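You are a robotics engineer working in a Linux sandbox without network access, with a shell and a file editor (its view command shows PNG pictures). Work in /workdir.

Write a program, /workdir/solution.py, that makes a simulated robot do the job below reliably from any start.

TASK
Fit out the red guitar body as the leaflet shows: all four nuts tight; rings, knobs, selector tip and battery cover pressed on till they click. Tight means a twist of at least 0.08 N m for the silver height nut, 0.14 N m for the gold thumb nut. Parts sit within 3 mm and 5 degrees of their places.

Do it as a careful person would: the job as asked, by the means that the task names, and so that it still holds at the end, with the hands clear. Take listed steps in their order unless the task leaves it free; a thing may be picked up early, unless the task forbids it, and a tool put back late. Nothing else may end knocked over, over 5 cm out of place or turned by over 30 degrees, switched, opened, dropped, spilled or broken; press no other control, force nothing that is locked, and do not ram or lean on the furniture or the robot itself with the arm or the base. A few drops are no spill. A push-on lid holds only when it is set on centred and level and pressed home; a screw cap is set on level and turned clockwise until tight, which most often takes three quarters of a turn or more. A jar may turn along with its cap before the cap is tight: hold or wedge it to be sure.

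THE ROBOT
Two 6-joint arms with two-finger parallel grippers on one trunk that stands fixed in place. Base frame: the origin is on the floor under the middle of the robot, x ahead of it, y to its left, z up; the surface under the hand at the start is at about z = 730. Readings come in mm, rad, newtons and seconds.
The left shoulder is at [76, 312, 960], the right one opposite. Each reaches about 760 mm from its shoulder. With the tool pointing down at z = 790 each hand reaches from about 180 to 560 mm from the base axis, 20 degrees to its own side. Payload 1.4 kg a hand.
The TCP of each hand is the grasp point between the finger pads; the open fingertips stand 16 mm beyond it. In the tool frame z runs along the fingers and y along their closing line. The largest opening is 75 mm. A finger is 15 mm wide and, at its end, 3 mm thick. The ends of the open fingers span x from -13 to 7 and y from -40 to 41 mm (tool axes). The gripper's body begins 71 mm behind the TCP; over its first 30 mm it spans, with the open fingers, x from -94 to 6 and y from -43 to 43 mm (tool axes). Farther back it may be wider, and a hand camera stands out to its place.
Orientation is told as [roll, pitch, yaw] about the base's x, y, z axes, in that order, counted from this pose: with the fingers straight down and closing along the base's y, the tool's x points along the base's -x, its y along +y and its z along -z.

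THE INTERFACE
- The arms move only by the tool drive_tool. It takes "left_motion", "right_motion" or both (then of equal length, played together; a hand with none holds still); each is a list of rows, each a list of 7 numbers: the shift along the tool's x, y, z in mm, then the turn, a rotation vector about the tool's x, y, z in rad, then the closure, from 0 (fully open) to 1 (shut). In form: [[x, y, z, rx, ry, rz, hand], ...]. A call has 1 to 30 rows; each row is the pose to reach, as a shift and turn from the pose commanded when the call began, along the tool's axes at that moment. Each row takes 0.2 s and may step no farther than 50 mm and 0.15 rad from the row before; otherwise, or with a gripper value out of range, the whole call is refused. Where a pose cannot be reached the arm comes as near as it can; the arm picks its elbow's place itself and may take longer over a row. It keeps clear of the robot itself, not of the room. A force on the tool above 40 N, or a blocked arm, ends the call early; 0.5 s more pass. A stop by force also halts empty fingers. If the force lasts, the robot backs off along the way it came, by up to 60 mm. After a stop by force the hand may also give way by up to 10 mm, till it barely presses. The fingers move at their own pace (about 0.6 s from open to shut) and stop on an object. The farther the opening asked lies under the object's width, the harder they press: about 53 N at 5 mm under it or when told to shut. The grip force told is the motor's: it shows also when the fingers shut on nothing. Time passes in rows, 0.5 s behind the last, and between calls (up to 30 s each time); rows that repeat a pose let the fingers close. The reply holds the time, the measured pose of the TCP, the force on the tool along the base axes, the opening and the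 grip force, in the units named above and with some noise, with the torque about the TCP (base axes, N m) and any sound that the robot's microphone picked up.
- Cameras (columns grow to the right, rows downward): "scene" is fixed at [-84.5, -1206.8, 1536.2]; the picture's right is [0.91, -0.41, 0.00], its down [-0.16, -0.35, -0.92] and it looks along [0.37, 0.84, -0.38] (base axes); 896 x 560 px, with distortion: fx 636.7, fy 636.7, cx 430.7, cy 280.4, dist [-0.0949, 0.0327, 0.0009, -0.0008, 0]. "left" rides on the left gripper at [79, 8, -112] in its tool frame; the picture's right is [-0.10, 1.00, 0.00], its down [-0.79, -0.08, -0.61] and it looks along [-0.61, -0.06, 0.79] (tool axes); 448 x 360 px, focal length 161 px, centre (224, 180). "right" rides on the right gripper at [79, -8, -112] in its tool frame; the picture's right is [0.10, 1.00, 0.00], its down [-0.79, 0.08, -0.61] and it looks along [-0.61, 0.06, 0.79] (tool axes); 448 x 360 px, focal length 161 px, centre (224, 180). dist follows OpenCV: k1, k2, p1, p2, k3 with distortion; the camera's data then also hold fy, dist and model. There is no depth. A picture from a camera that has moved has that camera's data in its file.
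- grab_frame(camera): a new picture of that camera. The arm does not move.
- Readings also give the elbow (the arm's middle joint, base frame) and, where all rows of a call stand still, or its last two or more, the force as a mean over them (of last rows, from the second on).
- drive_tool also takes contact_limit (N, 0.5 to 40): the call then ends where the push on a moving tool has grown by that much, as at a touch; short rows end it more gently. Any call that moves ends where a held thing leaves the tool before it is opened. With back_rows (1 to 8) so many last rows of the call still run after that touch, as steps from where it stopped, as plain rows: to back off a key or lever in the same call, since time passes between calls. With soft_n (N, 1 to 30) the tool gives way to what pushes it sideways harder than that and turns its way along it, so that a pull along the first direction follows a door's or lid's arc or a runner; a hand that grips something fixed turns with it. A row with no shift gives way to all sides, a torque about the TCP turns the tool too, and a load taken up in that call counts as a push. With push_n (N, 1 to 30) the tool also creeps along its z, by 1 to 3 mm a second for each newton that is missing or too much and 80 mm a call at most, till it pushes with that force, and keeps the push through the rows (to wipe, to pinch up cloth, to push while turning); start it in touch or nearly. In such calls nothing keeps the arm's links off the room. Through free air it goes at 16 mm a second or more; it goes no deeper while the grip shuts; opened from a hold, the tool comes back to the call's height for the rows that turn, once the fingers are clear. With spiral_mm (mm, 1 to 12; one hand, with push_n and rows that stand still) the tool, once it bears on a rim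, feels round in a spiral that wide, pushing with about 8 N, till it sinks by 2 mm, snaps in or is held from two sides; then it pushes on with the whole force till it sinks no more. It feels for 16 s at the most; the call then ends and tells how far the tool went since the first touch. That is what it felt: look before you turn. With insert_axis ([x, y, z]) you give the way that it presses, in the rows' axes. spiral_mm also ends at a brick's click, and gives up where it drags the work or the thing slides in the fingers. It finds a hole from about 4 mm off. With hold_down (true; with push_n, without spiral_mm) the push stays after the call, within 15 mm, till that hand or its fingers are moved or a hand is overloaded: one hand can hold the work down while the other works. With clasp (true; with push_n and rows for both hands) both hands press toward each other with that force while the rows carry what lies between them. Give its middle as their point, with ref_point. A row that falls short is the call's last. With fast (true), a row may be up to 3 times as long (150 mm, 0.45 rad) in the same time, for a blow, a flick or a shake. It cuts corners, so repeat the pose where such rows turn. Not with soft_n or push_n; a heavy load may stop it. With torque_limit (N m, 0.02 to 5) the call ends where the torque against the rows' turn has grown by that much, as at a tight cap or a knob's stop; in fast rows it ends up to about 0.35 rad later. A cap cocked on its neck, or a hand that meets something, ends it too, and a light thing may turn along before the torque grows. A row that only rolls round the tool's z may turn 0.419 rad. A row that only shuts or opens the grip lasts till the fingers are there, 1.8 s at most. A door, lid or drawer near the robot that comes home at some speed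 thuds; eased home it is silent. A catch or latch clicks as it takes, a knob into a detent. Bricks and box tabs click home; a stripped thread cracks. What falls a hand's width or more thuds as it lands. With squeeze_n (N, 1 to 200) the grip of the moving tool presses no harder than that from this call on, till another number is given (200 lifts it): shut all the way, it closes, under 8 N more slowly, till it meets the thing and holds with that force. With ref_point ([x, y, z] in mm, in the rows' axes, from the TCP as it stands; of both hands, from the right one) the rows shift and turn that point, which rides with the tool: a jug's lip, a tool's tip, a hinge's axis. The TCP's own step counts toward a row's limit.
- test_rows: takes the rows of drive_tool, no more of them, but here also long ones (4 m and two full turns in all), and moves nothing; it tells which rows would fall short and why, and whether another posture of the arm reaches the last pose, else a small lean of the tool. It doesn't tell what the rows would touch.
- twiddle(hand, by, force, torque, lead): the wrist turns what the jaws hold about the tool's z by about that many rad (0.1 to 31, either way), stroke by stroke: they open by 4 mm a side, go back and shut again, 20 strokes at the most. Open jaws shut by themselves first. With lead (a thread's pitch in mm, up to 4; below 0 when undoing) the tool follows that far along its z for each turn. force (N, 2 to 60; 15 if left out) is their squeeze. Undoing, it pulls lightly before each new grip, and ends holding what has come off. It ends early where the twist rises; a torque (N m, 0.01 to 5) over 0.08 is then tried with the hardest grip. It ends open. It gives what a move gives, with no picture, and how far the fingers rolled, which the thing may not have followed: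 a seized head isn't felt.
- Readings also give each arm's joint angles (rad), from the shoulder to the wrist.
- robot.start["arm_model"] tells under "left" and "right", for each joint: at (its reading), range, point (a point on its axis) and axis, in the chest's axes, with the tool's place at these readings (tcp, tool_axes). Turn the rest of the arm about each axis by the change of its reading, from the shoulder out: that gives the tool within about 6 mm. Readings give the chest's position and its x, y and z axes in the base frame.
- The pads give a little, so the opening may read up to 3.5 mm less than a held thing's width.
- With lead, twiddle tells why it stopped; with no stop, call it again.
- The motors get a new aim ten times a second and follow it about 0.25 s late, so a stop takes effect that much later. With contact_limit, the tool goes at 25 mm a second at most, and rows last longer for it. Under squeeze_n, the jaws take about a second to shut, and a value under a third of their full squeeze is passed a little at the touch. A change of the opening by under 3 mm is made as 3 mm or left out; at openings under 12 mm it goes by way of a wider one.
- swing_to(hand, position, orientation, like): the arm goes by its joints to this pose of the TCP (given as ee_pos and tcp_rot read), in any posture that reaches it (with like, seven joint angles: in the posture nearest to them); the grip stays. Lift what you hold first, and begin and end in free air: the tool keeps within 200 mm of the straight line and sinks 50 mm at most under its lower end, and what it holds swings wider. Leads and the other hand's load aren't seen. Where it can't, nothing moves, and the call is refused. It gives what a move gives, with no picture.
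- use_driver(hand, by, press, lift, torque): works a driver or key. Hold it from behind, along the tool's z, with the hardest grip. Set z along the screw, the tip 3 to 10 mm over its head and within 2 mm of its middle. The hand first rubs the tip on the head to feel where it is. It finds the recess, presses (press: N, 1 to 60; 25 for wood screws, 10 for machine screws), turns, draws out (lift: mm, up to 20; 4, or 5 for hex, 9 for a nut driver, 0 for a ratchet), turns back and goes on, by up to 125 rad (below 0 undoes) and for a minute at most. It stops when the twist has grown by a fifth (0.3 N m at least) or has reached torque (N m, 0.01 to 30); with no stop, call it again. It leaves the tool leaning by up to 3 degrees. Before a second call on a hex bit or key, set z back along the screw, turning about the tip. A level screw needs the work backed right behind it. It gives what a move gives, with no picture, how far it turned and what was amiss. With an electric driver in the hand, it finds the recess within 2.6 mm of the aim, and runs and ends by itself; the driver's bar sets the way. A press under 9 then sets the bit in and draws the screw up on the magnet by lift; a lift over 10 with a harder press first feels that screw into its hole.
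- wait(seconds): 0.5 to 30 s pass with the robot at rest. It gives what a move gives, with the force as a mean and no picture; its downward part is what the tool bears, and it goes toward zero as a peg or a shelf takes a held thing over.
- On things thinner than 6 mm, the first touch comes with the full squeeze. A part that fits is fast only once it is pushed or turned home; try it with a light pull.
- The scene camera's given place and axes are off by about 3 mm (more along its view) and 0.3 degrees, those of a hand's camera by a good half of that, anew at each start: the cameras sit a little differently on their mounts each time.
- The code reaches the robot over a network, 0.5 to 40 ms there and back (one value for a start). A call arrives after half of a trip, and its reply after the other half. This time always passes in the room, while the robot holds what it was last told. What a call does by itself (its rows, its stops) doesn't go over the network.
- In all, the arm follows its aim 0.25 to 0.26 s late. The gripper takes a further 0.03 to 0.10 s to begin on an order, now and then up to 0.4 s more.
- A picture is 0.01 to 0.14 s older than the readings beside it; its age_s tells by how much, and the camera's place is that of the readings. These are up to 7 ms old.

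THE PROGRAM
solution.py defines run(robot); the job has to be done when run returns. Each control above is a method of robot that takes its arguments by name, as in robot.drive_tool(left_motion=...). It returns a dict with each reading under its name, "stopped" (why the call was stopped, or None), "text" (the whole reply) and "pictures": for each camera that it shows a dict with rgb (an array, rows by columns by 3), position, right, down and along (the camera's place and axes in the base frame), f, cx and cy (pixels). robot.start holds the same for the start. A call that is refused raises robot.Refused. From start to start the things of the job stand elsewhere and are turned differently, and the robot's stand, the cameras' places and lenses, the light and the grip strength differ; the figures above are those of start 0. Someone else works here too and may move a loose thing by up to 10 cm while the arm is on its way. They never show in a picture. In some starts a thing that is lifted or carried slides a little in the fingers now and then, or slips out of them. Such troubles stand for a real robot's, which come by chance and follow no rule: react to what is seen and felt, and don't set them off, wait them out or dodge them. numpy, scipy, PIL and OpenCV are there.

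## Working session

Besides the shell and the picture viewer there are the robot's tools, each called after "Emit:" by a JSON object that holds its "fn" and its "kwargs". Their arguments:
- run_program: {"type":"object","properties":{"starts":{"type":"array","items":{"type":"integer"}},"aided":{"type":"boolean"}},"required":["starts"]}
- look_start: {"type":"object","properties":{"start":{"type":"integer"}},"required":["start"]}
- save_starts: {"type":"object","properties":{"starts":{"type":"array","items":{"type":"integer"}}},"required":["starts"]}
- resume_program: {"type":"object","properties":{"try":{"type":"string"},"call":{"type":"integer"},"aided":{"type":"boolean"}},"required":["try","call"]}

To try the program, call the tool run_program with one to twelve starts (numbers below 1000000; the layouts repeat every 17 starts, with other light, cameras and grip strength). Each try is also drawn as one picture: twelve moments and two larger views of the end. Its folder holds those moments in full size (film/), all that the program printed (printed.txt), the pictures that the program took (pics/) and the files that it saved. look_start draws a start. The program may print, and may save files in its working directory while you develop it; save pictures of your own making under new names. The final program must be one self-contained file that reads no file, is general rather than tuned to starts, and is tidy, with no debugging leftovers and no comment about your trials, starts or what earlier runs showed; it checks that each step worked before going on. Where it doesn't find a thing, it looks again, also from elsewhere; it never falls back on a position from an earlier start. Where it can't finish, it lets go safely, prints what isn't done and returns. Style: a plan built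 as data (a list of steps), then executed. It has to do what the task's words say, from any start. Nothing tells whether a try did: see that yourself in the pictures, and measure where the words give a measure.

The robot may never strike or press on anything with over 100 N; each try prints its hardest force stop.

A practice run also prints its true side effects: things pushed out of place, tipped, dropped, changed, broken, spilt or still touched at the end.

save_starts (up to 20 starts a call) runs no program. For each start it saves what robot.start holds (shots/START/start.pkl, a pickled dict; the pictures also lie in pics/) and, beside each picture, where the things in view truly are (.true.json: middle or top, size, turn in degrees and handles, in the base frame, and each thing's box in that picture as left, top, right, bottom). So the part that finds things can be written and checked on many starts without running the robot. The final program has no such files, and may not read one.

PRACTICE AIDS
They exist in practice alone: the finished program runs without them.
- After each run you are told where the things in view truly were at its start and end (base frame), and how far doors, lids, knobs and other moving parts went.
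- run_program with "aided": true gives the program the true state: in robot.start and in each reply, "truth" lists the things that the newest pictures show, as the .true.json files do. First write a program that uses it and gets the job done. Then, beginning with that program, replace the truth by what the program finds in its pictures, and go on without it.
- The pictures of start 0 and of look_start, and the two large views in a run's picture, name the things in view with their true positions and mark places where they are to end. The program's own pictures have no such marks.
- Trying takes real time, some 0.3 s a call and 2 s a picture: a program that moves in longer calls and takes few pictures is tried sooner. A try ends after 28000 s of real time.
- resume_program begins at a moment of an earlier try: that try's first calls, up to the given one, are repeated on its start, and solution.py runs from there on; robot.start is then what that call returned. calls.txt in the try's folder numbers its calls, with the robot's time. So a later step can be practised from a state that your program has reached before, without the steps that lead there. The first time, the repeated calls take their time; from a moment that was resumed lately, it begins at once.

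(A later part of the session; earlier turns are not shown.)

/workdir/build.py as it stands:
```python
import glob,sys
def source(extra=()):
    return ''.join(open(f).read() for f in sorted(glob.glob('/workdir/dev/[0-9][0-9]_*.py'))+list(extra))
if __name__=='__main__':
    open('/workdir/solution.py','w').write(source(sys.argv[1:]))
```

```bash
cd /workdir && ls dev && wc -l dev/* && cat b.sh && cat final.py && tail -3 tmp/net6.txt && awk 'length>120 {print FILENAME": "FNR": "$0}' dev/[1-8]*.py | grep -v "say(\|note("
```

```text
10_geom.py
20_shapes.py
25_kinds.py
30_fit.py
40_arm.py
45_hand.py
50_body.py
55_plan.py
60_see.py
70_act.py
80_job.py
95_weights.py
base0.py
base1.py
head.txt
kin0.py
   243 dev/10_geom.py
   163 dev/20_shapes.py
   215 dev/25_kinds.py
   148 dev/30_fit.py
   194 dev/40_arm.py
   304 dev/45_hand.py
    77 dev/50_body.py
   253 dev/55_plan.py
   230 dev/60_see.py
   637 dev/70_act.py
    81 dev/80_job.py
   832 dev/95_weights.py
    28 dev/base0.py
    73 dev/base1.py
     8 dev/head.txt
    25 dev/kin0.py
  3511 total
#!/bin/bash
cd /workdir && python3 build.py exp/rec.py exp/full.py ${1:+exp/$1.py} && python3 -c "exec(open('solution.py').read())"
"final.py [OUT]: the tidy program, without the logging lines; lists unused names"
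import build,re,ast,sys,collections
src=''.join(l for l in build.source().splitlines(True) if not re.match(r'\s*(say|note)\(',l))
head=open('/workdir/dev/head.txt').read()
src=head+src
open(sys.argv[1] if len(sys.argv)>1 else '/workdir/tmp/final_solution.py','w').write(src)
tree=ast.parse(src)
for f in ast.walk(tree):
    if isinstance(f,ast.FunctionDef):
        st={n.id for n in ast.walk(f) if isinstance(n,ast.Name) and isinstance(n.ctx,ast.Store)}|{a.arg for a in f.args.args}
        ld={n.id for n in ast.walk(f) if isinstance(n,ast.Name) and isinstance(n.ctx,ast.Load)}
        for n in st-ld-{'_','self'}: print('unused',f.name,n)
code=src[:src.index('NET_WEIGHTS = ')]
names=[n.name for n in ast.walk(tree) if isinstance(n,(ast.FunctionDef,ast.ClassDef))]+[t.id for n in tree.body if isinstance(n,ast.Assign) for t in ast.walk(n) if isinstance(t,ast.Name) and isinstance(t.ctx,ast.Store)]
names+=[n.attr for n in ast.walk(tree) if isinstance(n,ast.Attribute) and isinstance(n.ctx,ast.Store)]
for n in set(names):
    if len(re.findall(r'\b'+n+r'\b',code))<2 and not n.startswith('__') and n not in('run','NET_WEIGHTS'): print('once',n)
L=code.splitlines(); print(len(L),'lines; long',sum(len(l)>120 for l in L),'max',max(map(len,L)), 'bytes',len(src))
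exec(compile(src,'final','exec'),{'__name__':'x'}) if False else None
20000 2314s loss 0.2229 up 0.155 
25000 3518s loss 0.2062 up 0.161 
30000 3990s loss 0.1918 up 0.180 
dev/25_kinds.py: 155:     return either_way(*[Pinch(centre * axis + s * cross(Z, axis), axis, width, 4 * Z, 1, final=False) for s in (-reach, 0, reach)])
dev/40_arm.py: 108:     SPREAD = np.r_[0.01, [0.03] * 2, [0.05] * 3, 0.002, 0.002, 0.008, 0.01, 0.1, [0.3] * 3, [0.002] * 3, 0.3, 0.3, 0.001]
dev/40_arm.py: 164:         return np.c_[away @ back, joints @ basis, seat, away[:, [0, 1, 5]] * on_body], wobble @ wobble.T + spread(0.2, 5e-4)
dev/45_hand.py: 118:         points = HAND_CORNERS if self.load is None else np.vstack([HAND_CORNERS, apply(self.hold, self.load.kind.corners)])
dev/45_hand.py: 145:         """Go straight to a pose, leading each joint by its friction, and shake the joints to rest on it; gives the miss."""
dev/45_hand.py: 304:         return next((T[i] for i in order[usable[order]][:2000] if self.sees(T[i], spots) and self.headroom(T[i], 10) > 30), gaze)
dev/55_plan.py: 69:         """How far each pose of a hand that is open so wide stays above everything: with scant and with ample margins."""
dev/55_plan.py: 95:         """Poses with one of these axes up in which a part could be set down on the board, clear of all and near the robot."""
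dev/55_plan.py: 97:         xy = np.stack(np.meshgrid(*[np.arange(0, n, 4) for n in self.SIZE]), -1).reshape(-1, 2) * self.CELL + self.CORNER
dev/55_plan.py: 202:                 best = (total.min(), (hand, tools[np.unravel_index(total.argmin(), total.shape)], 2 * np.pi * steps / ROUND))
dev/55_plan.py: 222:         return pose_costs(hand, ground, way[:, None] @ tools, 0.0, graze=graze, spare=0.01, room=0, cant_limit=0.9)[0].max(0)
dev/55_plan.py: 228:             R = Rotation.from_rotvec(RANDOM.normal(size=(n, 3)) * size * (np.arange(n) >= 10)[:, None]).as_matrix() @ tools[:, :3, :3]
dev/55_plan.py: 240:     way_left, options, best = ground.ways(skin - part.place * [1, 1, 0], [hand.shoulder for hand in hands]), [], (np.inf, None)
dev/55_plan.py: 247:             options.append((min(take, 10 + way_left[tuple(ground.cells(end[:2])[::-1])] / 15) + length / 60 + 40 / brink, shift))
dev/60_see.py: 107:             cue = (own * (not kind.two_sided), labels[..., -1]) if kind.gold is None else ((own + other) * clear, view.gold)
dev/60_see.py: 143:         step = np.maximum(xx * dy * dy - 2 * xy * dx * dy + yy * dx * dx - 0.5 * (xx * dx * dx + 2 * xy * dx * dy + yy * dy * dy), 0)
dev/60_see.py: 158:     return sample(image, padded.reshape(-1, 256, 2)).reshape(len(padded), -1)[:len(uv)] if len(uv) else np.zeros((0, image.shape[2]))
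dev/60_see.py: 170:     """A random search for the pose of the highest value: from these poses, along these shifts and turns, in ever smaller steps."""
dev/60_see.py: 221:             found.append(rated(evolve(standing, R, p, 3 * np.eye(3), [0.25 * Z], (None, None, None, 1.2, 1.2, 0.5, 0.5, 0.5))))
dev/60_see.py: 224:             found += leant(pose, RANDOM.uniform(0.15, 1, (300, 1)) * (side * axis + RANDOM.normal(size=(300, 3)) * 0.35))
dev/60_see.py: 230:     return max((pose, pose @ frame(R=rot(np.pi * Z))), key=lambda T: fit(views, kind.shape, T, spread(1, 0.015), (3, 2)).found)
dev/70_act.py: 34:             same = near and (other.kind is RING) == (part.kind is RING) or other.kind is part.kind and part.kind.count == 1
dev/70_act.py: 74:         hand.align(view, expected if body is None else fit([view], self.marks(), body, cov, (3, 2), expected, screens).pose)
dev/70_act.py: 94:         """Find the pose of a part that was charted at a spot anew, if it is seen from much nearer, or has been moved."""
dev/70_act.py: 106:         """Turn a hand's camera on a spot; False if the arm can't. A close look may come low, and sees round the body."""
dev/70_act.py: 149:                 return min(loose, key=lambda part: doubts(part) + (0 if near is None else min(np.linalg.norm(part.place - near) / 60, 1.5)))
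dev/70_act.py: 168:         """A loose part's pose in these views, how well the best of them shows it, and whether one doubts or gainsays it."""
dev/70_act.py: 181:         """Bring a loose part's pose up to date; False if it is not there. Views from before it was moved are dropped."""
dev/70_act.py: 396:         """Bring the load over its place and dab it on the rim, each time where the hole most likely is, till it sinks in."""
dev/70_act.py: 421:             offset = 4.5 * unit(tool[:2, 1]) if feeling else OFFSETS.reshape(-1, 2)[cv2.GaussianBlur(belief, (0, 0), 3).argmax()]
dev/70_act.py: 504:         """Where a part truly sits that should be at home, from one view or, in doubt, from more; None if it is not there."""
dev/70_act.py: 509:                 seated = fit(views, kind.shape, home, spread([1, 1, 0.5], [0.005, 0.005, 0.02]), (3, 2, 2), home, self.screens())
dev/70_act.py: 510:                 others = [fit(views, kind.shape, raised(home, high), spread([1, 1, 4], [0.05, 0.05, 0.02]), (3, 2, 2), home,
```

```bash
cd /workdir && cat dev/head.txt dev/70_act.py | head -330
```

```text
"""Fit out the red guitar body as the leaflet shows.

PLAN lists the leaflet's parts in their order; run() carries it out step by step. Everything is found in the
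pictures of the hand cameras: a small net names the parts, and models of their edges give their poses. The same
fits teach each arm where it truly is. A part is taken (and set down between holds if it lies awkwardly), felt
into its place, screwed tight or pressed till it clicks, and checked before the next one is begun.
"""



# ---------------------------------------------------------------- handling the parts

HOVER = 42.0  # how far over a grasp the hand takes its last look
NUT_TURNS = 6  # from the first thread to the stop
FREE_TWIST = 0.17  # about the most (N m) that the joints' friction adds to the twist that is read
OFFSETS = np.stack(np.meshgrid(*[np.arange(-8, 8.1, 0.25)] * 2), -1)  # by which a load may miss its hole
SIDE_VIEWS = ((-30, 0, 230, 0.3, 0.9, 0), (-60, 0, 210, 0.1, 1.5, 0.3), (0, -30, 210, 0.6, 0.4, -0.3),
              (-40, 0, 200, 0, -0.5, 0.3), (-30, 0, 220, 0.4, -1.4, -0.1), (-60, -20, 190, 0.7, -0.3, 0.1))
SURVEY = ((0, -190), (220, -140), (430, -140), (430, 90), (240, 90), (60, 140))  # mirrored for the left hand
BEHIND = np.array([(-90, 150, -40), (30, 120, -33), (130, 135, -33)], float)  # where the body may hide a part


class Bench:
    """The two hands, what is known of the parts, and the skills to handle them."""

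    def __init__(self, robot):
        self.hands = [Hand(robot, side) for side in ("left", "right")]
        self.parts, self.busy, self.chart, self.bare = [], None, None, Ground([])
        self.body_marks = {name: (shape, np.eye(4)) for name, shape in {**POCKETS, "posts": POSTS}.items()}
        self.trying, self.failed = None, []  # tool poses
        self.doubts = []  # the kinds and places that a close look did not bear out
        self.set_down = []  # the poses in which plain parts were left on the board

    @property
    def clicks(self):
        return sum(hand.clicks for hand in self.hands)

    def ground(self, part):
        """Everything but this part, what else it may have been taken for, and mere glimpses on the body."""
        def counts(other):
            near = np.linalg.norm(other.place - part.place) < 0.6 * (other.kind.girth + part.kind.girth)
            same = near and (other.kind is RING) == (part.kind is RING) or other.kind is part.kind and part.kind.count == 1
            return other.fitted or not (same or other.seen_at > 0 and other.place[2] > 0)

        return Ground([other for other in self.parts if other is not part and counts(other)], self.failed)

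    def loosen(self, board, body):
        for hand in self.hands:
            hand.geometry.loosen(board, body)

    def use(self, hand):
        """Get the other hand out of the way."""
        if self.busy not in (None, hand):
            self.busy.travel(PARKED, 0)
        self.busy = hand

    # Looking

    def screens(self):
        return FIXTURES + [(part.kind.shape, part.pose) for part in self.parts if part.fitted]

    def marks(self, body=np.eye(4)):
        return [(shape, body @ T) for shape, T in self.body_marks.values()]

    def look(self, hand):
        """A picture that puts the hand into the frame of the board."""
        view, geometry, screens = hand.look(), hand.geometry, self.screens()
        body = learn_from(hand, view, self.marks(), screens, on_body=True)
        learn_from(hand, view, BOARD_MARKS, screens)
        marks = BOARD_MARKS + ([] if body is None else self.marks(geometry.marks(True)))
        result = fit([view], marks, np.eye(4), geometry.doubt(hand.q, hand.lag), (3, 2), screens=screens)
        if result.score > 0.5 and result.amount > 20:
            hand.align(view, result.pose)
        return view

    def look_at_body(self, hand):
        """A picture that puts the hand into the frame of the body, which may just have been pushed."""
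        self.loosen(0, 0.7)
        view, geometry, screens = hand.look(), hand.geometry, self.screens()
        body, expected = learn_from(hand, view, self.marks(), screens, on_body=True), geometry.marks(True)
        cov = geometry.doubt(hand.q, hand.lag, on_body=True) + BODY_PLAY
        hand.align(view, expected if body is None else fit([view], self.marks(), body, cov, (3, 2), expected, screens).pose)
        return view

    def watch(self, hand, keep=None):
        """Look, and bring the list of the loose parts, but for one to keep, in line with what is seen."""
        view = self.look(hand)
        self.chart.add(view, self.screens())
        earlier, self.parts = self.parts, [part for part in self.parts if part.fitted or part is keep]
        for kind in KINDS:
            taken = [part.place for part in self.parts if part.kind is kind]
            spare = min(2, sum(other is kind for other, _ in self.doubts))
            for spot in self.chart.spots(kind, taken, kind.count - len(taken) + spare):
                same = [part for part in earlier if part.kind is kind and part not in self.parts
                        and np.linalg.norm((part.place - spot)[:2]) < 14 + 0.3 * kind.radius]
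                part = same[0] if same else Part(kind, resting(kind, np.eye(3), spot))
                self.parts.append(part)
                self.follow(part, view, spot)
        return view

    def follow(self, part, view, spot):
        """Find the pose of a part that was charted at a spot anew, if it is seen from much nearer, or has been moved."""
        kind, distance = part.kind, np.linalg.norm(view.eye - spot)
        nearer, astray = distance < 0.75 * part.seen_at, np.linalg.norm((part.place - spot)[:2]) > 6 + 0.1 * kind.radius
        if distance < 330 and view.shows(spot[None] + 7 * Z, 12)[0]:
            likeness = Likeness(kind, [view], spot)
            if nearer or astray and likeness.of(part.pose) < 0.2:
                pose = locate(kind, [view], self.bare, spot, False)
                if nearer or likeness.of(pose) > 0.4:
                    say(f"    {kind.name} has moved from {part.place} to {pose[:3, 3]}") if not nearer else None
                    part.pose, part.seen_at = self.right_way(kind, pose), distance

    def face(self, hand, target, distance, *angles, close=False):
        """Turn a hand's camera on a spot; False if the arm can't. A close look may come low, and sees round the body."""
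        target = np.array(target, float)
        goal = hand.reachable_gaze(target, distance, *angles, floor=target[2] + 45 if close else SAFE_Z)
        if goal is not None:
            self.use(hand)
            hand.opening = FULL_OPENING
            hand.travel(hand.peek(goal, target + 3 * Z) if close else goal, 4)
        return goal is not None

    def watch_spot(self, hand, *how, **options):
        return self.watch(hand) if self.face(hand, *how, **options) else None

    def survey(self, hand, side_views, turn=0.0):
        """Look at the body and over the hand's half of the bench; a view that the arm does not get to is left out."""
        views = [((x, y, 0), *how) for x, y, *how in side_views]
        views += [((-hand.chain.mirror * x, y, BOARD_Z - BODY_Z), 240, 0.1, turn) for x, y in SURVEY]
        for view in views:
            with contextlib.suppress(Trouble):
                self.watch_spot(hand, *view)

    def start_up(self):
        """Let each arm learn where it truly is over the body, and find the parts."""
        for hand in sorted(self.hands, key=lambda hand: hand.q[0]):
            hand.travel(PARKED, 0)
        for hand in self.hands:
            self.use(hand)
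            hand.relax()
            hand.geometry.fit_mount([hand.robot.start["pictures"][hand.side]], FULL_OPENING)
            find_body(hand, BOARD_MARKS + self.marks())
            hand.ground, self.chart = self.bare, self.chart or Chart(self.bare, hand.geometry.body)
            self.survey(hand, SIDE_VIEWS)

    def nearest_hand(self, place):
        return min(self.hands, key=lambda hand: np.linalg.norm(place - hand.shoulder) - 60 * (hand is self.busy))

    def find(self, kind, near=None):
        """A loose part of this kind; if none is known, the bench is searched again from other sides."""
        def doubts(part):
            return sum(other is kind and np.linalg.norm(place - part.place) < 30 for other, place in self.doubts)

        for turn in (0.9, -0.9, 0.0, None):
            loose = [part for part in self.parts if part.kind is kind and not part.fitted and doubts(part) < 4]
            if loose:
                return min(loose, key=lambda part: doubts(part) + (0 if near is None else min(np.linalg.norm(part.place - near) / 60, 1.5)))
            if turn is not None:
                say(f"  searching for the {kind.name}")
                self.chart.weight *= 0.1
                self.doubts = []
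                for hand in sorted(self.hands, key=lambda hand: hand is not self.busy):
                    self.survey(hand, [(-40, 0, 220, 0.1, turn)], turn)
                for spot in BEHIND:
                    self.watch_spot(self.nearest_hand(spot), spot, 200, 0.0, turn, close=True)
        raise Trouble(f"no {kind.name} was found")

    def right_way(self, kind, pose):
        """A plain part is taken to lie as it was set down; else to be upright, or to have toppled off a step."""
        place, axis = pose[:3, 3], pose[:3, 2]
        top = axis[2] + 0.02 * (self.bare.height((place - 25 * axis)[:2]) - self.bare.height((place + 25 * axis)[:2]))
        top += sum(4 * T[:3, 2] @ axis for T in self.set_down if np.linalg.norm(T[:3, 3] - place) < 45)
        return pose @ OVER if kind.plain and top < 0 else pose

    def examine(self, part, views, ground):
        """A loose part's pose in these views, how well the best of them shows it, and whether one doubts or gainsays it."""
        kind = part.kind
        pose = self.right_way(kind, locate(kind, views, ground, part.place))
        likeness = np.array([Likeness(kind, [view], pose[:3, 3]).of(pose) for view in views])
        edges = np.array([fit([view], kind.shape, pose, spread(0.5, 0.01), (2,)).score for view in views])
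        coloured = kind.gilt[0] <= max(gilding(kind, view, pose) for view in views) <= kind.gilt[1]
        best = (likeness + 2 * np.maximum(edges - 0.6, 0)).max() * coloured
        doubted = (likeness < max(0.15, 0.3 * likeness.max())) & (edges < 0.5)
        note(tag="examine", kind=kind.name, spot=part.place.copy(), pose=pose, shown=best > 0.15 and not doubted.any(), views=[(view.n, view.pose, view.tool) for view in views], parts=[(other.kind.name, other.pose) for other in self.parts if other.fitted])
        say(f"  seen {likeness.round(2).tolist()} {edges.round(2).tolist()} {pose[:3, 3]} T{np.degrees(angle(pose[:3, 2], Z)):.0f} {against_truth(self.busy, Part(kind, pose))}")
        return pose, best, doubted.any(), (doubted & ((likeness < -0.3) | (edges < 0.3))).any()

    def confirm(self, part, views, ground):
        """Bring a loose part's pose up to date; False if it is not there. Views from before it was moved are dropped."""
        pose, best, doubted, gainsaid = self.examine(part, views[-3:], ground)
        if len(views) > 1 and (doubted or best < 0.15):
            last = self.examine(part, views[-1:], ground)
            if last[1] > 0.3:
                pose, best, doubted, gainsaid = last
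                del views[:-1]
        shown = best > 0.15 and not gainsaid
        part.pose, part.seen_at = (pose, 0) if shown else (part.pose, 200)
        return shown

    # Taking and setting down

    def sight(self, step, goal, near, move_cost):
        """Look at a loose part from aside and from over it; gives the part and the move that takes it."""
        kind, hand, blocked = step.kind, None, 0
        for turn in (0.8, -0.8, 0.0) * 3:
            part = self.find(kind, near)
            if hand is None or np.linalg.norm(part.place - near) > 60:
                hand = self.nearest_hand(part.place)
            near, move = part.place, None
            views = [self.watch_spot(hand, near, 175, 0.0, turn, close=True)]
            if views[0] is None:
                self.chart.forget(kind, near, kind.radius + 20)
                self.parts.remove(part)
            for _ in range(4):
                ground, planned = self.ground(part), part.pose
                if part not in self.parts:
                    break
                if not self.confirm(part, views, ground):
                    self.doubts.append((kind, near))
                    break
                pose = kind.nearest(part.pose, planned)
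                if move and apart(pose, planned, 25) < 2.5:
                    move.tool = pose @ inv(planned) @ move.tool
                    return part, move
                earlier, move = move, plan_move(self.hands, ground, part, step, goal, hand, move_cost)
                if move is None:
                    blocked += 1
                    if blocked % 2 == 0:
                        near = self.slide(part)
                    break
                if move.hand is not hand:
                    hand = move.hand
                    break
                if earlier and apart(earlier.tool, move.tool) < 20:
                    return part, move
                hand.opening, self.trying = ground.opening(hand.geometry, move.tool, move.width), move.tool
                hand.travel(raised(move.tool, HOVER), 3)
                views.append(self.watch(hand, part))
        raise Trouble(f"no way was found to take the {kind.name}")

    def touch(self, hand, tool, look):
        """Set shut fingers on a thing."""
        self.use(hand)
        hand.opening, self.trying = 0.0, tool
        hand.travel(raised(tool, HOVER), 3)
        look(hand)
        hand.settle(raised(tool, 12), 1.5)
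        hand.glide(tool)

    def slide(self, part):
        """Draw a part that can't be taken where it lies over the bench; gives where it should be then."""
        plan = plan_slide(self.hands, self.ground(part), part)
        if plan is None:
            raise Trouble(f"there is no room to take the {part.kind.name}")
        shift, hand, tool = plan
        say(f"  slide by {shift} {hand.side} tilt {np.degrees(angle(tool[:3, 2], -Z)):.0f}")
        self.touch(hand, tool, self.look)
        for share in np.linspace(0, 1, int(np.linalg.norm(shift) / 40) + 2):
            hand.glide(frame(share * shift) @ tool, 4 * (0.5 * unit(share * shift) - Z), shake=())
            say(f"    miss {twist_to(frame(share * shift) @ tool, hand.pose)[:3]} {reading(hand)}")
        hand.rise(HOVER)
        self.chart.forget(part.kind, part.place, part.kind.radius + 25)
        part.pose, part.seen_at = frame(shift) @ part.pose, np.inf
        self.chart.expect(part)
        self.watch_spot(hand, part.place, 230)
        return part.place

    def pick(self, part, move):
        hand, self.trying = move.hand, move.tool
        hand.opening = self.ground(part).opening(hand.geometry, move.tool, move.width)
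        miss = hand.come_down(move.tool, 20, 1.5)
        say(f"  {hand.side} tilt {np.degrees(angle(move.tool[:3, 2], -Z)):.0f} final {move.final} opening {hand.opening:.0f} miss {miss[:3]}")
        if np.linalg.norm(miss) > 4:
            raise Trouble(f"the fingers did not get round the {part.kind.name}")
        hand.grip(0, squeeze_n=200)
        say(f"  width {hand.width} of {move.width}")
        if not -3.6 < hand.width - move.width < 2.5 or hand.width < 1:
            raise Trouble(f"the {part.kind.name} did not lie between the fingers as planned")
        hand.load, hand.hold = part, inv(move.tool) @ part.pose
        hand.hold[::2, 3] = (inv(hand.pose) @ part.pose)[::2, 3]
        hand.grasp = hand.hold
        self.set_down = [T for T in self.set_down if np.linalg.norm(T[:3, 3] - part.place) > 45]
        self.chart.forget(part.kind, part.place, part.kind.radius + 25)
        hand.rise(35)
        self.trying = None
        self.refit_load(hand, self.look(hand))

    def holds(self, hand):
        """Whether a hand has a load; one that has slipped out is struck off the list of the parts."""
        if hand.load and hand.width < 1:
            say("  lost the load")
            self.parts = [part for part in self.parts if part is not hand.load]
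            hand.load = self.trying = None
        return hand.load is not None

    def refit_load(self, hand, view):
        """Bring the hold up to date with a picture; gives how far the load has moved in the fingers."""
        part, start, R = hand.load, view.tool @ hand.hold, view.tool[:3, :3]
        if not self.holds(hand):
            raise Trouble(f"the {part.kind.name} slipped out of the fingers")
        sight = unit(start[:3, 3] - view.eye)
        cov = in_axes(R, spread([1.2, 0.5, 1.2], [0.01, 0.02, 0.015]))
        cov[:3, :3] -= 0.9 * np.outer(cov[:3, :3] @ sight, cov[:3, :3] @ sight) / (sight @ cov[:3, :3] @ sight)
        result = fit([view], part.kind.shape, start, cov, (4, 3, 2), view.tool @ hand.grasp)
        likeness, steps = Likeness(part.kind, [view], start[:3, 3]), RANDOM.normal(size=(300, 2))
        slid = evolve(likeness, Rotation.from_rotvec(steps[:, :1] * 0.15 * R[:, 1]).as_matrix() @ start[:3, :3],
                      start[:3, 3] + steps[:, 1:] * 4 * Z, [1.5 * Z], [0.06 * R[:, 1]], (1.2, 1.2, 0.5, 0.5, 0.5))
        other = fit([view], part.kind.shape, slid, cov, (2, 2))
        gain = likeness.of(other.pose) - likeness.of(result.pose)
        if gain > 0.15 and other.score > result.score + 0.08 and other.found > 1.2 * result.found:
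            result, hand.grasp = other, inv(view.tool) @ other.pose
        moved = apart(start, result.pose, part.kind.radius)
        note(tag="load", twist=twist_to(hand.hold, inv(view.tool) @ result.pose), score=result.score, pose=result.pose, view=view.pose, kind=part.kind.name)
        if result.score > 0.3:
            hand.hold = inv(view.tool) @ result.pose
        part.pose = view.tool @ hand.hold
        say(f"    load {result.score:.2f} found {result.found:.0f}/{other.found:.0f} value {likeness.of(result.pose):.2f} gain {gain:.2f} moved {moved:.1f} {against_truth(hand, part)}")
        return moved

    def put(self, hand, target, drop=4):
        """Set the load down on the bench, aslant if it has to be and will fall upright."""
        part = hand.load
        kind, ground = part.kind, self.ground(part)
        spot = np.r_[target[:2, 3], ground.height(target[:2, 3])]
        slants = np.linspace(-1, 1, 17) * kind.topple * (target[2, 2] > 0.9)
        turns = [target @ alike @ frame(R=rot(slant * hand.hold[1, :3])) for slant in slants for alike in kind.alike]
        tools = np.array([resting(kind, T[:3, :3], spot) for T in turns]) @ inv(hand.hold)
        cost, lift = pose_costs(hand, ground, tools, hand.width, drop, spare=0.02)
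        cost += 5 * np.abs(slants).repeat(len(kind.alike))
        if not np.isfinite(cost.min()):
```

```bash
cd /workdir && sed -n '323,640p' dev/70_act.py; cat dev/80_job.py
```

```text
            raise Trouble(f"the {kind.name} can't be set down in this hold")
        tool = raised(tools[cost.argmin()], lift[cost.argmin()])
        hand.travel(raised(tool, HOVER), 3)
        self.watch(hand, part)
        if self.ground(part).height(apply(tool @ hand.hold, kind.skin)[:, :2]).max() > spot[2] + 1:
            raise Trouble(f"the place to set the {kind.name} down was taken")
        self.trying = tool
        hand.settle(raised(tool, 14), 2.5)
        miss = hand.glide(tool)
        say(f"  put at {spot} tilt {np.degrees(angle(tool[:3, 2], -Z)):.0f} slant {np.degrees(slants[cost.argmin() // len(kind.alike)]):.0f} lift {lift[cost.argmin()]:.1f} miss {miss[:3]}")
        if miss[2] > 6:
            hand.rise(HOVER)
            raise Trouble(f"something was in the way of setting the {kind.name} down")
        part.pose, part.seen_at, self.trying = resting(kind, target[:3, :3], spot), np.inf, None
        self.let_go(hand)
        self.set_down += [part.pose] * kind.plain
        self.chart.expect(part)
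        hand.rise(HOVER)
        self.watch(hand)
        return spot

    def let_go(self, hand):
        part, hand.load = hand.load, None
        for opening in (hand.width + 5, self.ground(part).opening(hand.geometry, hand.pose, hand.width + 1)):
            hand.grip(opening)

    def fetch(self, step, goal):
        """Take a part in a hold in which it can be fitted, setting it down between holds if need be; gives the hand."""
        near = None
        for moves in range(7):
            part, move = self.sight(step, goal, near, MOVE_COST * (1 + moves))
            self.pick(part, move)
            if move.final:
                return move.hand
            near = self.put(move.hand, move.target)
        raise Trouble(f"no good hold of the {step.kind.name} was found")

    def recover(self):
        """After a trouble, rise clear, and set a part that is still held down on the bench."""
        hand = self.busy
        hand.relax()
        self.loosen(1.5, 1.5)
        if not self.holds(hand) and hand.opening == 0:
            hand.grip(hand.width + 2 * LEAST_ROOM, squeeze_n=200)
        if self.trying is not None:
            self.failed.append(self.trying)
        place, self.trying = hand.pose[:3, 3], None
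        with contextlib.suppress(Trouble):
            hand.rise(max(-hand.headroom(hand.pose), 5))
        if not self.holds(hand):
            self.watch_spot(hand, [*place[:2], BOARD_Z - BODY_Z], 230)
            return
        self.refit_load(hand, self.look(hand))
        kind = hand.load.kind
        targets = self.ground(hand.load).rests(kind, hand.geometry.body, kind.lies)
        targets = sorted(targets, key=lambda T: np.linalg.norm(T[:3, 3] - place) - 300 * T[2, 2])
        for drop, target in itertools.product((4, 15), targets):
            with contextlib.suppress(Trouble):
                if self.holds(hand):
                    self.put(hand, target, drop)

    # Fitting

    def refit_base(self, hand, view, part):
        cov = spread([1.0, 1.0, 0.3], [0.003, 0.003, 0.02]) + hand.geometry.doubt(hand.q, hand.lag, part.place)
        starts = [frame(shift * X) @ part.pose for shift in (0, -3, 3, -6, 6)]
        result = max((fit([view], part.kind.shape, start, cov, (3, 2, 2), screens=self.screens()) for start in starts),
                     key=lambda result: result.found * np.exp(-0.5 * (apart(result.pose, part.pose) / 25) ** 2))
        note(tag="fit", score=result.score, pose=result.pose, view=view.pose, kind=part.kind.name)
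        say(f"    base {result.score:.2f} {result.pose[:3, 3]}")
        return result.pose if result.score > 0.4 else part.pose

    def insert(self, hand, step, base):
        """Bring the load over its place and dab it on the rim, each time where the hole most likely is, till it sinks in."""
        part = hand.load
        tools = step.goal(base) @ part.kind.placings @ inv(hand.hold)
        cost, lift = pose_costs(hand, self.ground(part), tools, hand.width, step.drop + 1, 2 * GRAZE, spare=0.0)
        if not np.isfinite(cost.min()):
            raise Trouble(f"the {part.kind.name} can't be brought to its place in this hold")
        tool, lift = tools[cost.argmin()], lift[cost.argmin()]
        goal, self.trying = tool @ hand.hold, tool
        say(f"  fitting at tilt {np.degrees(angle(tool[:3, 2], -Z)):.0f} lift {lift:.1f}")

        def aim():
            view = self.look_at_body(hand)
            moved = self.refit_load(hand, view)
            shift = self.refit_base(hand, view, base) @ inv(base.pose) if base else np.eye(4)
            return frame(apply(shift, goal[:3, 3]), levelled(shift, 0)[:3, :3] @ goal[:3, :3]) @ inv(hand.hold), moved

        top, enough, jams, clicks = step.entry, min(0.6 * step.entry, 5.0), 0, self.clicks
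        shallow = top < 6  # such a part is known to be in only by its click, or against the rim's height as it was felt
        hand.travel(raised(tool, top + 24), 3)
        hand.settle(raised(aim()[0], top + 11), 2)
        belief = fresh = hole_chances(unit(goal[:3, 3] - apply(tool, hand.geometry.mount[:3, 3])))
        for attempt in range(22):
            tool, moved = aim()
            belief = fresh if moved > 2.5 else belief
            feeling = shallow and not step.clicks and attempt == 0
            offset = 4.5 * unit(tool[:2, 1]) if feeling else OFFSETS.reshape(-1, 2)[cv2.GaussianBlur(belief, (0, 0), 3).argmax()]
            landed, now = self.dab(hand, tool, offset, top)
            say(f"  dab {attempt} aim {offset} top {top:.1f} landed {landed} now {now}")
            entered = now[2] < top - enough and np.linalg.norm(now[:2]) < 9 and not feeling
            if entered and part.kind.plain:
                hand.wiggle()
                say(f"    then {hand.pose[2, 3] - tool[2, 3]:.1f}")
                if hand.pose[2, 3] - tool[2, 3] < min(top - step.entry - step.thread / 2, -1):
                    self.reject(hand, hand.hold)
            if step.clicks and self.clicks == clicks and (entered or shallow):
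                hand.press(step.clicks)
            if self.clicks > clicks:
                return
            jams += entered and not (shallow and step.clicks)
            if entered and not step.clicks and (self.sink(hand, tool, lift) or jams > 1):
                return
            belief = belief * (1 - 0.6 * np.exp(-(((OFFSETS - landed[:2]) ** 2).sum(-1) / 1.2 ** 2) ** 2))
            top = now[2] if feeling else max(top, min(now[2], top + 2))
            hand.glide(raised(hand.pose, tool[2, 3] + top + 9 - hand.pose[2, 3]), shake=())
            if jams > 4:
                break
        raise Trouble(f"the {part.kind.name} did not go in")

    def reject(self, hand, hold):
        """Give up a nut that has slid past its thread: it is held upside down."""
        hand.hold = hand.grasp = hold @ OVER
        hand.load.fitted, hand.load.turned, self.trying = False, 0.0, None
        raise Trouble(f"the {hand.load.kind.name} found no thread that way up")

    def dab(self, hand, tool, offset, top):
        """Come down on one spot and stir; gives where the tool landed and where it got to, from its goal."""
        hand.settle(hand.over(frame(tool[:3, 3] + [*offset, top], tool[:3, :3]), 8), 1.0)
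        clicks = self.clicks
        hand.dip(hand.pose[2, 3] - tool[2, 3] - top + 5)
        landed = now = twist_to(tool, hand.pose)[:3]
        for _ in range(4):
            if now[2] < top - 6 or self.clicks > clicks:
                break
            hand.wiggle()
            before, now = now, twist_to(tool, hand.pose)[:3]
            if before[2] - now[2] < 0.7:
                break
        return landed, now

    def sink(self, hand, tool, lift):
        """Lower a load that has entered its hole, as far as the fingers can follow; False if it sticks."""
        goal = frame([*hand.pose[:2, 3], tool[2, 3] + lift], tool[:3, :3])
        left = hand.glide(raised(goal, -1.5))[2] - 1.5 if hand.pose[2, 3] > goal[2, 3] + 2 else 0
        for force in (2, 4, 6, 8):
            say(f"  sink left {left:.1f} {reading(hand)}")
            if left < 1.5:
                break
            hand.wiggle(force, 4)
            left = hand.pose[2, 3] - goal[2, 3]
        return left < 4

    def place(self, step):
        """Fetch a part, put it in its place, press it on till it clicks and stays on, and let go; gives the part."""
        base = next((part for part in self.parts if part.fitted and part.kind is step.on), None)
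        hand = self.fetch(step, step.goal(base))
        self.doubts = []
        part, clicks = hand.load, self.clicks
        try:
            self.insert(hand, step, base)
        except Trouble:
            if not step.clicks or self.clicks <= clicks:
                raise
        part.pose = step.goal(base) if step.kind.round else step.kind.nearest(step.goal(base), hand.pose @ hand.hold)
        part.seat, self.trying, tool = frame(step.seat), None, hand.pose
        for _ in range(3):
            part.fitted = True
            self.let_go(hand)
            hand.rise(HOVER)
            if not step.clicks or self.clicks > clicks:
                return part
            say("  popped off")
            hand.come_down(tool, 20, 1.5)
            hand.load, part.fitted = part, False
            hand.grip(0)
            hand.press(step.clicks)
        raise Trouble(f"the {part.kind.name} kept popping off")

    def inspect(self, part, home):
        """Where a part truly sits that should be at home, from one view or, in doubt, from more; None if it is not there."""
        hand, kind, views = self.busy, part.kind, []
        for turn in (None, 1.2, -1.2):
            if turn is None or self.face(hand, home[:3, 3], 150, 0.2, turn):
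                views.append(self.look_at_body(hand))
                seated = fit(views, kind.shape, home, spread([1, 1, 0.5], [0.005, 0.005, 0.02]), (3, 2, 2), home, self.screens())
                others = [fit(views, kind.shape, raised(home, high), spread([1, 1, 4], [0.05, 0.05, 0.02]), (3, 2, 2), home,
                              self.screens()) for high in (3, 7, 12)]
                other = max(others, key=lambda result: result.found)
                best = other if other.score > seated.score + 0.1 and other.found > 1.15 * seated.found else seated
                note(tag="fit", score=best.score, pose=best.pose, view=views[-1].pose, kind=kind.name)
                say(f"  inspect {seated.score:.2f}/{other.score:.2f} found {seated.found:.0f}/{other.found:.0f} like {Likeness(kind, views, home[:3, 3]).of(best.pose):.2f} off {twist_to(home, best.pose) * [1, 1, 1, 57, 57, 57]} {truth_only(hand, part)}")
                if best.score > 0.4 and sits(kind, best.pose, home):
                    break
        return best.pose if best.score > 0.4 or Likeness(kind, views, home[:3, 3]).of(best.pose) > 0 else None

    def poke(self, part, side):
        """Press on a part's top, toward this side, with shut fingers."""
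        point = top_of(part, side)
        _, hand, tool = plan_touch(self.hands, self.ground(part), point)
        if hand is not None:
            say(f"  poke at {point} {hand.side} tilt {np.degrees(angle(tool[:3, 2], -Z)):.0f}")
            self.touch(hand, tool, self.look_at_body)
            hand.wiggle(5, 2)
            say(f"    felt {hand.pose[2, 3] - tool[2, 3]:.1f}")
            hand.rise(HOVER)
            hand.grip(40)

    def make_sure(self, part, step):
        """See that a part that has not clicked sits in its place; if not, help it down, or give it up as loose."""
        home = part.pose
        for side in (0 * X, X, -X, None):
            pose = home if step.clicks or part.turned else self.inspect(part, home)
            if pose is not None and sits(part.kind, pose, home):
                if step.covers:
                    part.pose = levelled(pose, home[2, 3])
                    self.body_marks[step.covers] = (part.kind.shape, part.pose)
                return
            if pose is None or side is None:
                break
            uphill = unit(-pose[:3, 2] * [1, 1, 0] + 0.05 * side) * (pose[2, 2] < 0.997 or side.any())
            part.pose = pose
            try:
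                self.poke(part, 0.6 * part.kind.radius * uphill)
            finally:
                part.pose = home
        self.parts.remove(part)
        raise Trouble(f"the {part.kind.name} did not come to sit in its place")

    def tighten(self, nut, step):
        """Screw a nut down, stroke by stroke, till it resists with more than its twist in two grips running."""
        plan = plan_stroke(self.hands, self.ground(nut), nut)
        if plan is None:
            raise Trouble(f"no way was found to turn the {nut.kind.name}")
        hand, tool, arc = plan
        centre, width, whole = nut.seat[:3, 3], nut.kind.pinches[0].width, 2 * np.pi * NUT_TURNS
        self.use(hand)
        hand.opening, self.trying = width + 2 * NUT_ROOM, tool
        hand.travel(raised(tool, HOVER), 3)
        say(f"  strokes {hand.side} tilt {np.degrees(angle(tool[:3, 2], -Z)):.0f} turn {np.degrees(arc):.0f}")
        nut.turned, firm_grips = min(nut.turned, whole), 0
        for stroke in range(int(1.3 * whole / arc) + 4):
            if stroke % 3 == 0 or nut.turned > whole - 0.5:
                self.look_at_body(hand)
            high = step.thread * max(0, 1 - (nut.turned + arc / 2) / whole)
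            start, nut.pose = raised(tool, high), raised(nut.seat, high)
            miss = hand.come_down(start, 13, 1.8)
            if np.linalg.norm(miss) > 5:
                raise Trouble(f"the fingers did not get round the {nut.kind.name}")
            hand.grip(0, squeeze_n=200)
            say(f"    miss {miss} w {hand.width} {truth_only(hand, nut)}")
            if abs(hand.width - width + 1.3) > 2.6:
                raise Trouble(f"the {nut.kind.name} was not between the fingers")
            made, firm = self.stroke(hand, nut, start, arc, step.twist, firm_grips)
            firm_grips = firm_grips + 1 if firm else 0
            hand.grip(width + 2 * NUT_ROOM)
            end = about(centre, -made) @ raised(start, 18)
            hand.glide(end, shake=(), step=8)
            if firm_grips >= (2 if nut.turned > 0.97 * whole else 4):
                hand.rise(HOVER - 18)
                self.loosen(1.0, 2.0)
                nut.pose, self.trying = nut.seat, None
                pose = None if nut.turned > 0.97 * whole else self.inspect(nut, nut.seat)
                if pose is None or pose[2, 3] < centre[2] + 2.5:
                    return
                raise Trouble(f"the {nut.kind.name} stuck before it was down")
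            hand.circle(end, centre, made)
        self.tug(hand, nut, tool)
        raise Trouble(f"the {nut.kind.name} did not come tight")

    def tug(self, hand, nut, tool):
        """Pull lightly on a nut that turns freely, and reject it if it comes up."""
        hand.come_down(tool, 13, 1.8)
        opening = hand.opening
        hand.grip(0)
        hold, low = inv(hand.pose) @ nut.seat, hand.pose[2, 3]
        hand.rise(12)
        say(f"  tug {hand.pose[2, 3] - low:.1f} w {hand.width}")
        if hand.pose[2, 3] > low + 7 and hand.width > nut.kind.girth:
            hand.load = nut
            self.reject(hand, hold)
        hand.relax()
        hand.grip(opening)

    def stroke(self, hand, nut, start, arc, twist, wary):
        """Turn a gripped nut, in small steps near its stop; gives how far, and whether it resisted with the twist."""
        centre, width, made = nut.seat[:3, 3], hand.width, 0.0
        limit = np.percentile(nut.twists + 5 * [FREE_TWIST], 85) + twist + 0.06
        while made < arc - 0.1 and abs(hand.width - width) < 2:
            free = 2 * np.pi * NUT_TURNS - 1.0 - nut.turned
            slipping = abs(hand.width - width) > 0.6
            piece = min(0.2 if wary or slipping else np.clip(free, 0.2, 1.4), arc - made)
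            felt = hand.circle(about(centre, -made) @ start, centre, -piece, 2.0)
            made, nut.turned = made + piece, nut.turned + piece
            say(f"    turned {nut.turned / 2 / np.pi:.2f} twist {felt:.2f} of {limit:.2f} w {hand.width} off {twist_to(about(centre, -made) @ start, hand.pose) * [1, 1, 1, 57, 57, 57]}")
            if felt > limit:
                return made, True
            if free > 1.4:
                nut.twists.append(felt)
        return made, False


def hole_chances(sight):
    """How likely each offset is to meet a hole; pictures are least sure along their line of sight."""
    def bell(across, along):
        cov = across ** 2 * np.eye(2) + along ** 2 * np.outer(sight[:2], sight[:2])
        return np.exp(-0.5 * (OFFSETS @ np.linalg.inv(cov) * OFFSETS).sum(-1))

    return bell(1.1, 1.2) + 0.06 * bell(2.5, 2.5) + 0.25 * bell(0.9, 5.5)


def sits(kind, pose, home):
    miss = twist_to(home, pose)
    return np.linalg.norm(miss[:3] * [0.7, 0.7, 1]) < 2.8 and np.linalg.norm(miss[3:]) < max(0.07, 2.2 / kind.radius)


# ---------------------------------------------------------------- the job


@dataclass(eq=False)
class Step:
    """One part of the leaflet, and how it goes on."""
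    number: int  # of the leaflet's picture
    kind: Kind
    seat: tuple  # the part's middle when it is home
    entry: float  # how far over its seat, or its first thread, it meets the rim
    drop: float = 0.0  # how far over its seat it may be let go
    thread: float = 0.0  # how far it is screwed down
    twist: float = 0.0  # and with how many N m at least
    clicks: float = 0.0  # the most force (N) with which it is pressed till it clicks
    on: Kind = None  # the fitted part that it goes onto and is lined up with
    covers: str = None  # the pocket that it hides

    def goal(self, base=None):
        """Where the part goes in; on a base, it follows that one's play."""
        pose = frame(np.add(self.seat, self.thread * Z))
        return pose if base is None else base.pose @ inv(base.seat) @ pose


PLAN = [
    Step(2, HEIGHT_NUT, (BRIDGE_X, BRIDGE_Y, 6), 14.5, drop=2, thread=5, twist=0.08),
    Step(2, HEIGHT_NUT, (BRIDGE_X, -BRIDGE_Y, 6), 14.5, drop=2, thread=5, twist=0.08),
    Step(2, TAILPIECE, (TAIL_X, 0, 9), 22.5, drop=6),
    Step(3, BRIDGE, (BRIDGE_X, 0, 15), 11.5, drop=4),
    Step(3, THUMB_NUT, (TAIL_X, TAIL_Y, 22), 3.2, thread=6, twist=0.14),
    Step(3, THUMB_NUT, (TAIL_X, -TAIL_Y, 22), 3.2, thread=6, twist=0.14),
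    Step(4, SILVER_PICKUP, (PICKUP_X[0], 0, -1), 14, drop=6, covers="silver pickup"),
    Step(4, BLACK_PICKUP, (PICKUP_X[1], 0, -1), 14, drop=6, covers="black pickup"),
    Step(5, RING, (PICKUP_X[0], 0, 4), 11.6, clicks=32, on=SILVER_PICKUP),
    Step(5, RING, (PICKUP_X[1], 0, 4), 11.6, clicks=32, on=BLACK_PICKUP),
    Step(6, BATTERY, (*BATTERY_AT, -14), 22.5, drop=16),
    Step(6, SELECTOR, (*SELECTOR_AT, 5), 16, drop=5, covers="selector"),
    Step(6, PLATE, (*PLATE_AT, 2), 14.5, drop=5, covers="plate"),
    Step(7, COVER, (BATTERY_AT[0] + 0.3, BATTERY_AT[1] + 0.7, 5), 4, clicks=26, covers="battery"),
    Step(7, TIP, (*SELECTOR_AT, 23.5), 11.5, clicks=26, on=SELECTOR),
    Step(7, KNOB, (PLATE_AT[0] + SHAFT_X, PLATE_AT[1], 15), 12, clicks=32, on=PLATE),
    Step(7, KNOB, (PLATE_AT[0] - SHAFT_X, PLATE_AT[1], 15), 12, clicks=32, on=PLATE),
]
TRIES = 8


def do_step(bench, step):
    """Carry one step out, with new tries after troubles."""
    part = None
    for tries_left in reversed(range(TRIES)):
        try:
            if part not in bench.parts or not part.fitted:
                part = bench.place(step)
            bench.make_sure(part, step)
            if step.thread:
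                bench.tighten(part, step)
            bench.loosen(0.5, 1.0)
            return
        except Trouble as trouble:
            say(f"  TROUBLE {trouble} | {last_stop()}")
            with contextlib.suppress(Trouble):
                bench.recover()
            if not tries_left:
                raise Trouble(f"at step {step.number} of the leaflet, {trouble}") from trouble


def run(robot):
    bench, left = Bench(robot), list(PLAN)
    try:
        bench.start_up()
        say(known_parts(bench))
        while left:
            do_step(bench, left[0])
            del left[0]
    except Trouble as trouble:
        print(f"Stopped: {trouble}.")
    for hand in sorted(bench.hands, key=lambda hand: hand is not bench.busy):
        with contextlib.suppress(Trouble):
            hand.travel(PARKED)
    print("Not done: " + ", ".join(step.kind.name for step in left) if left else "The guitar is fitted out.")
```

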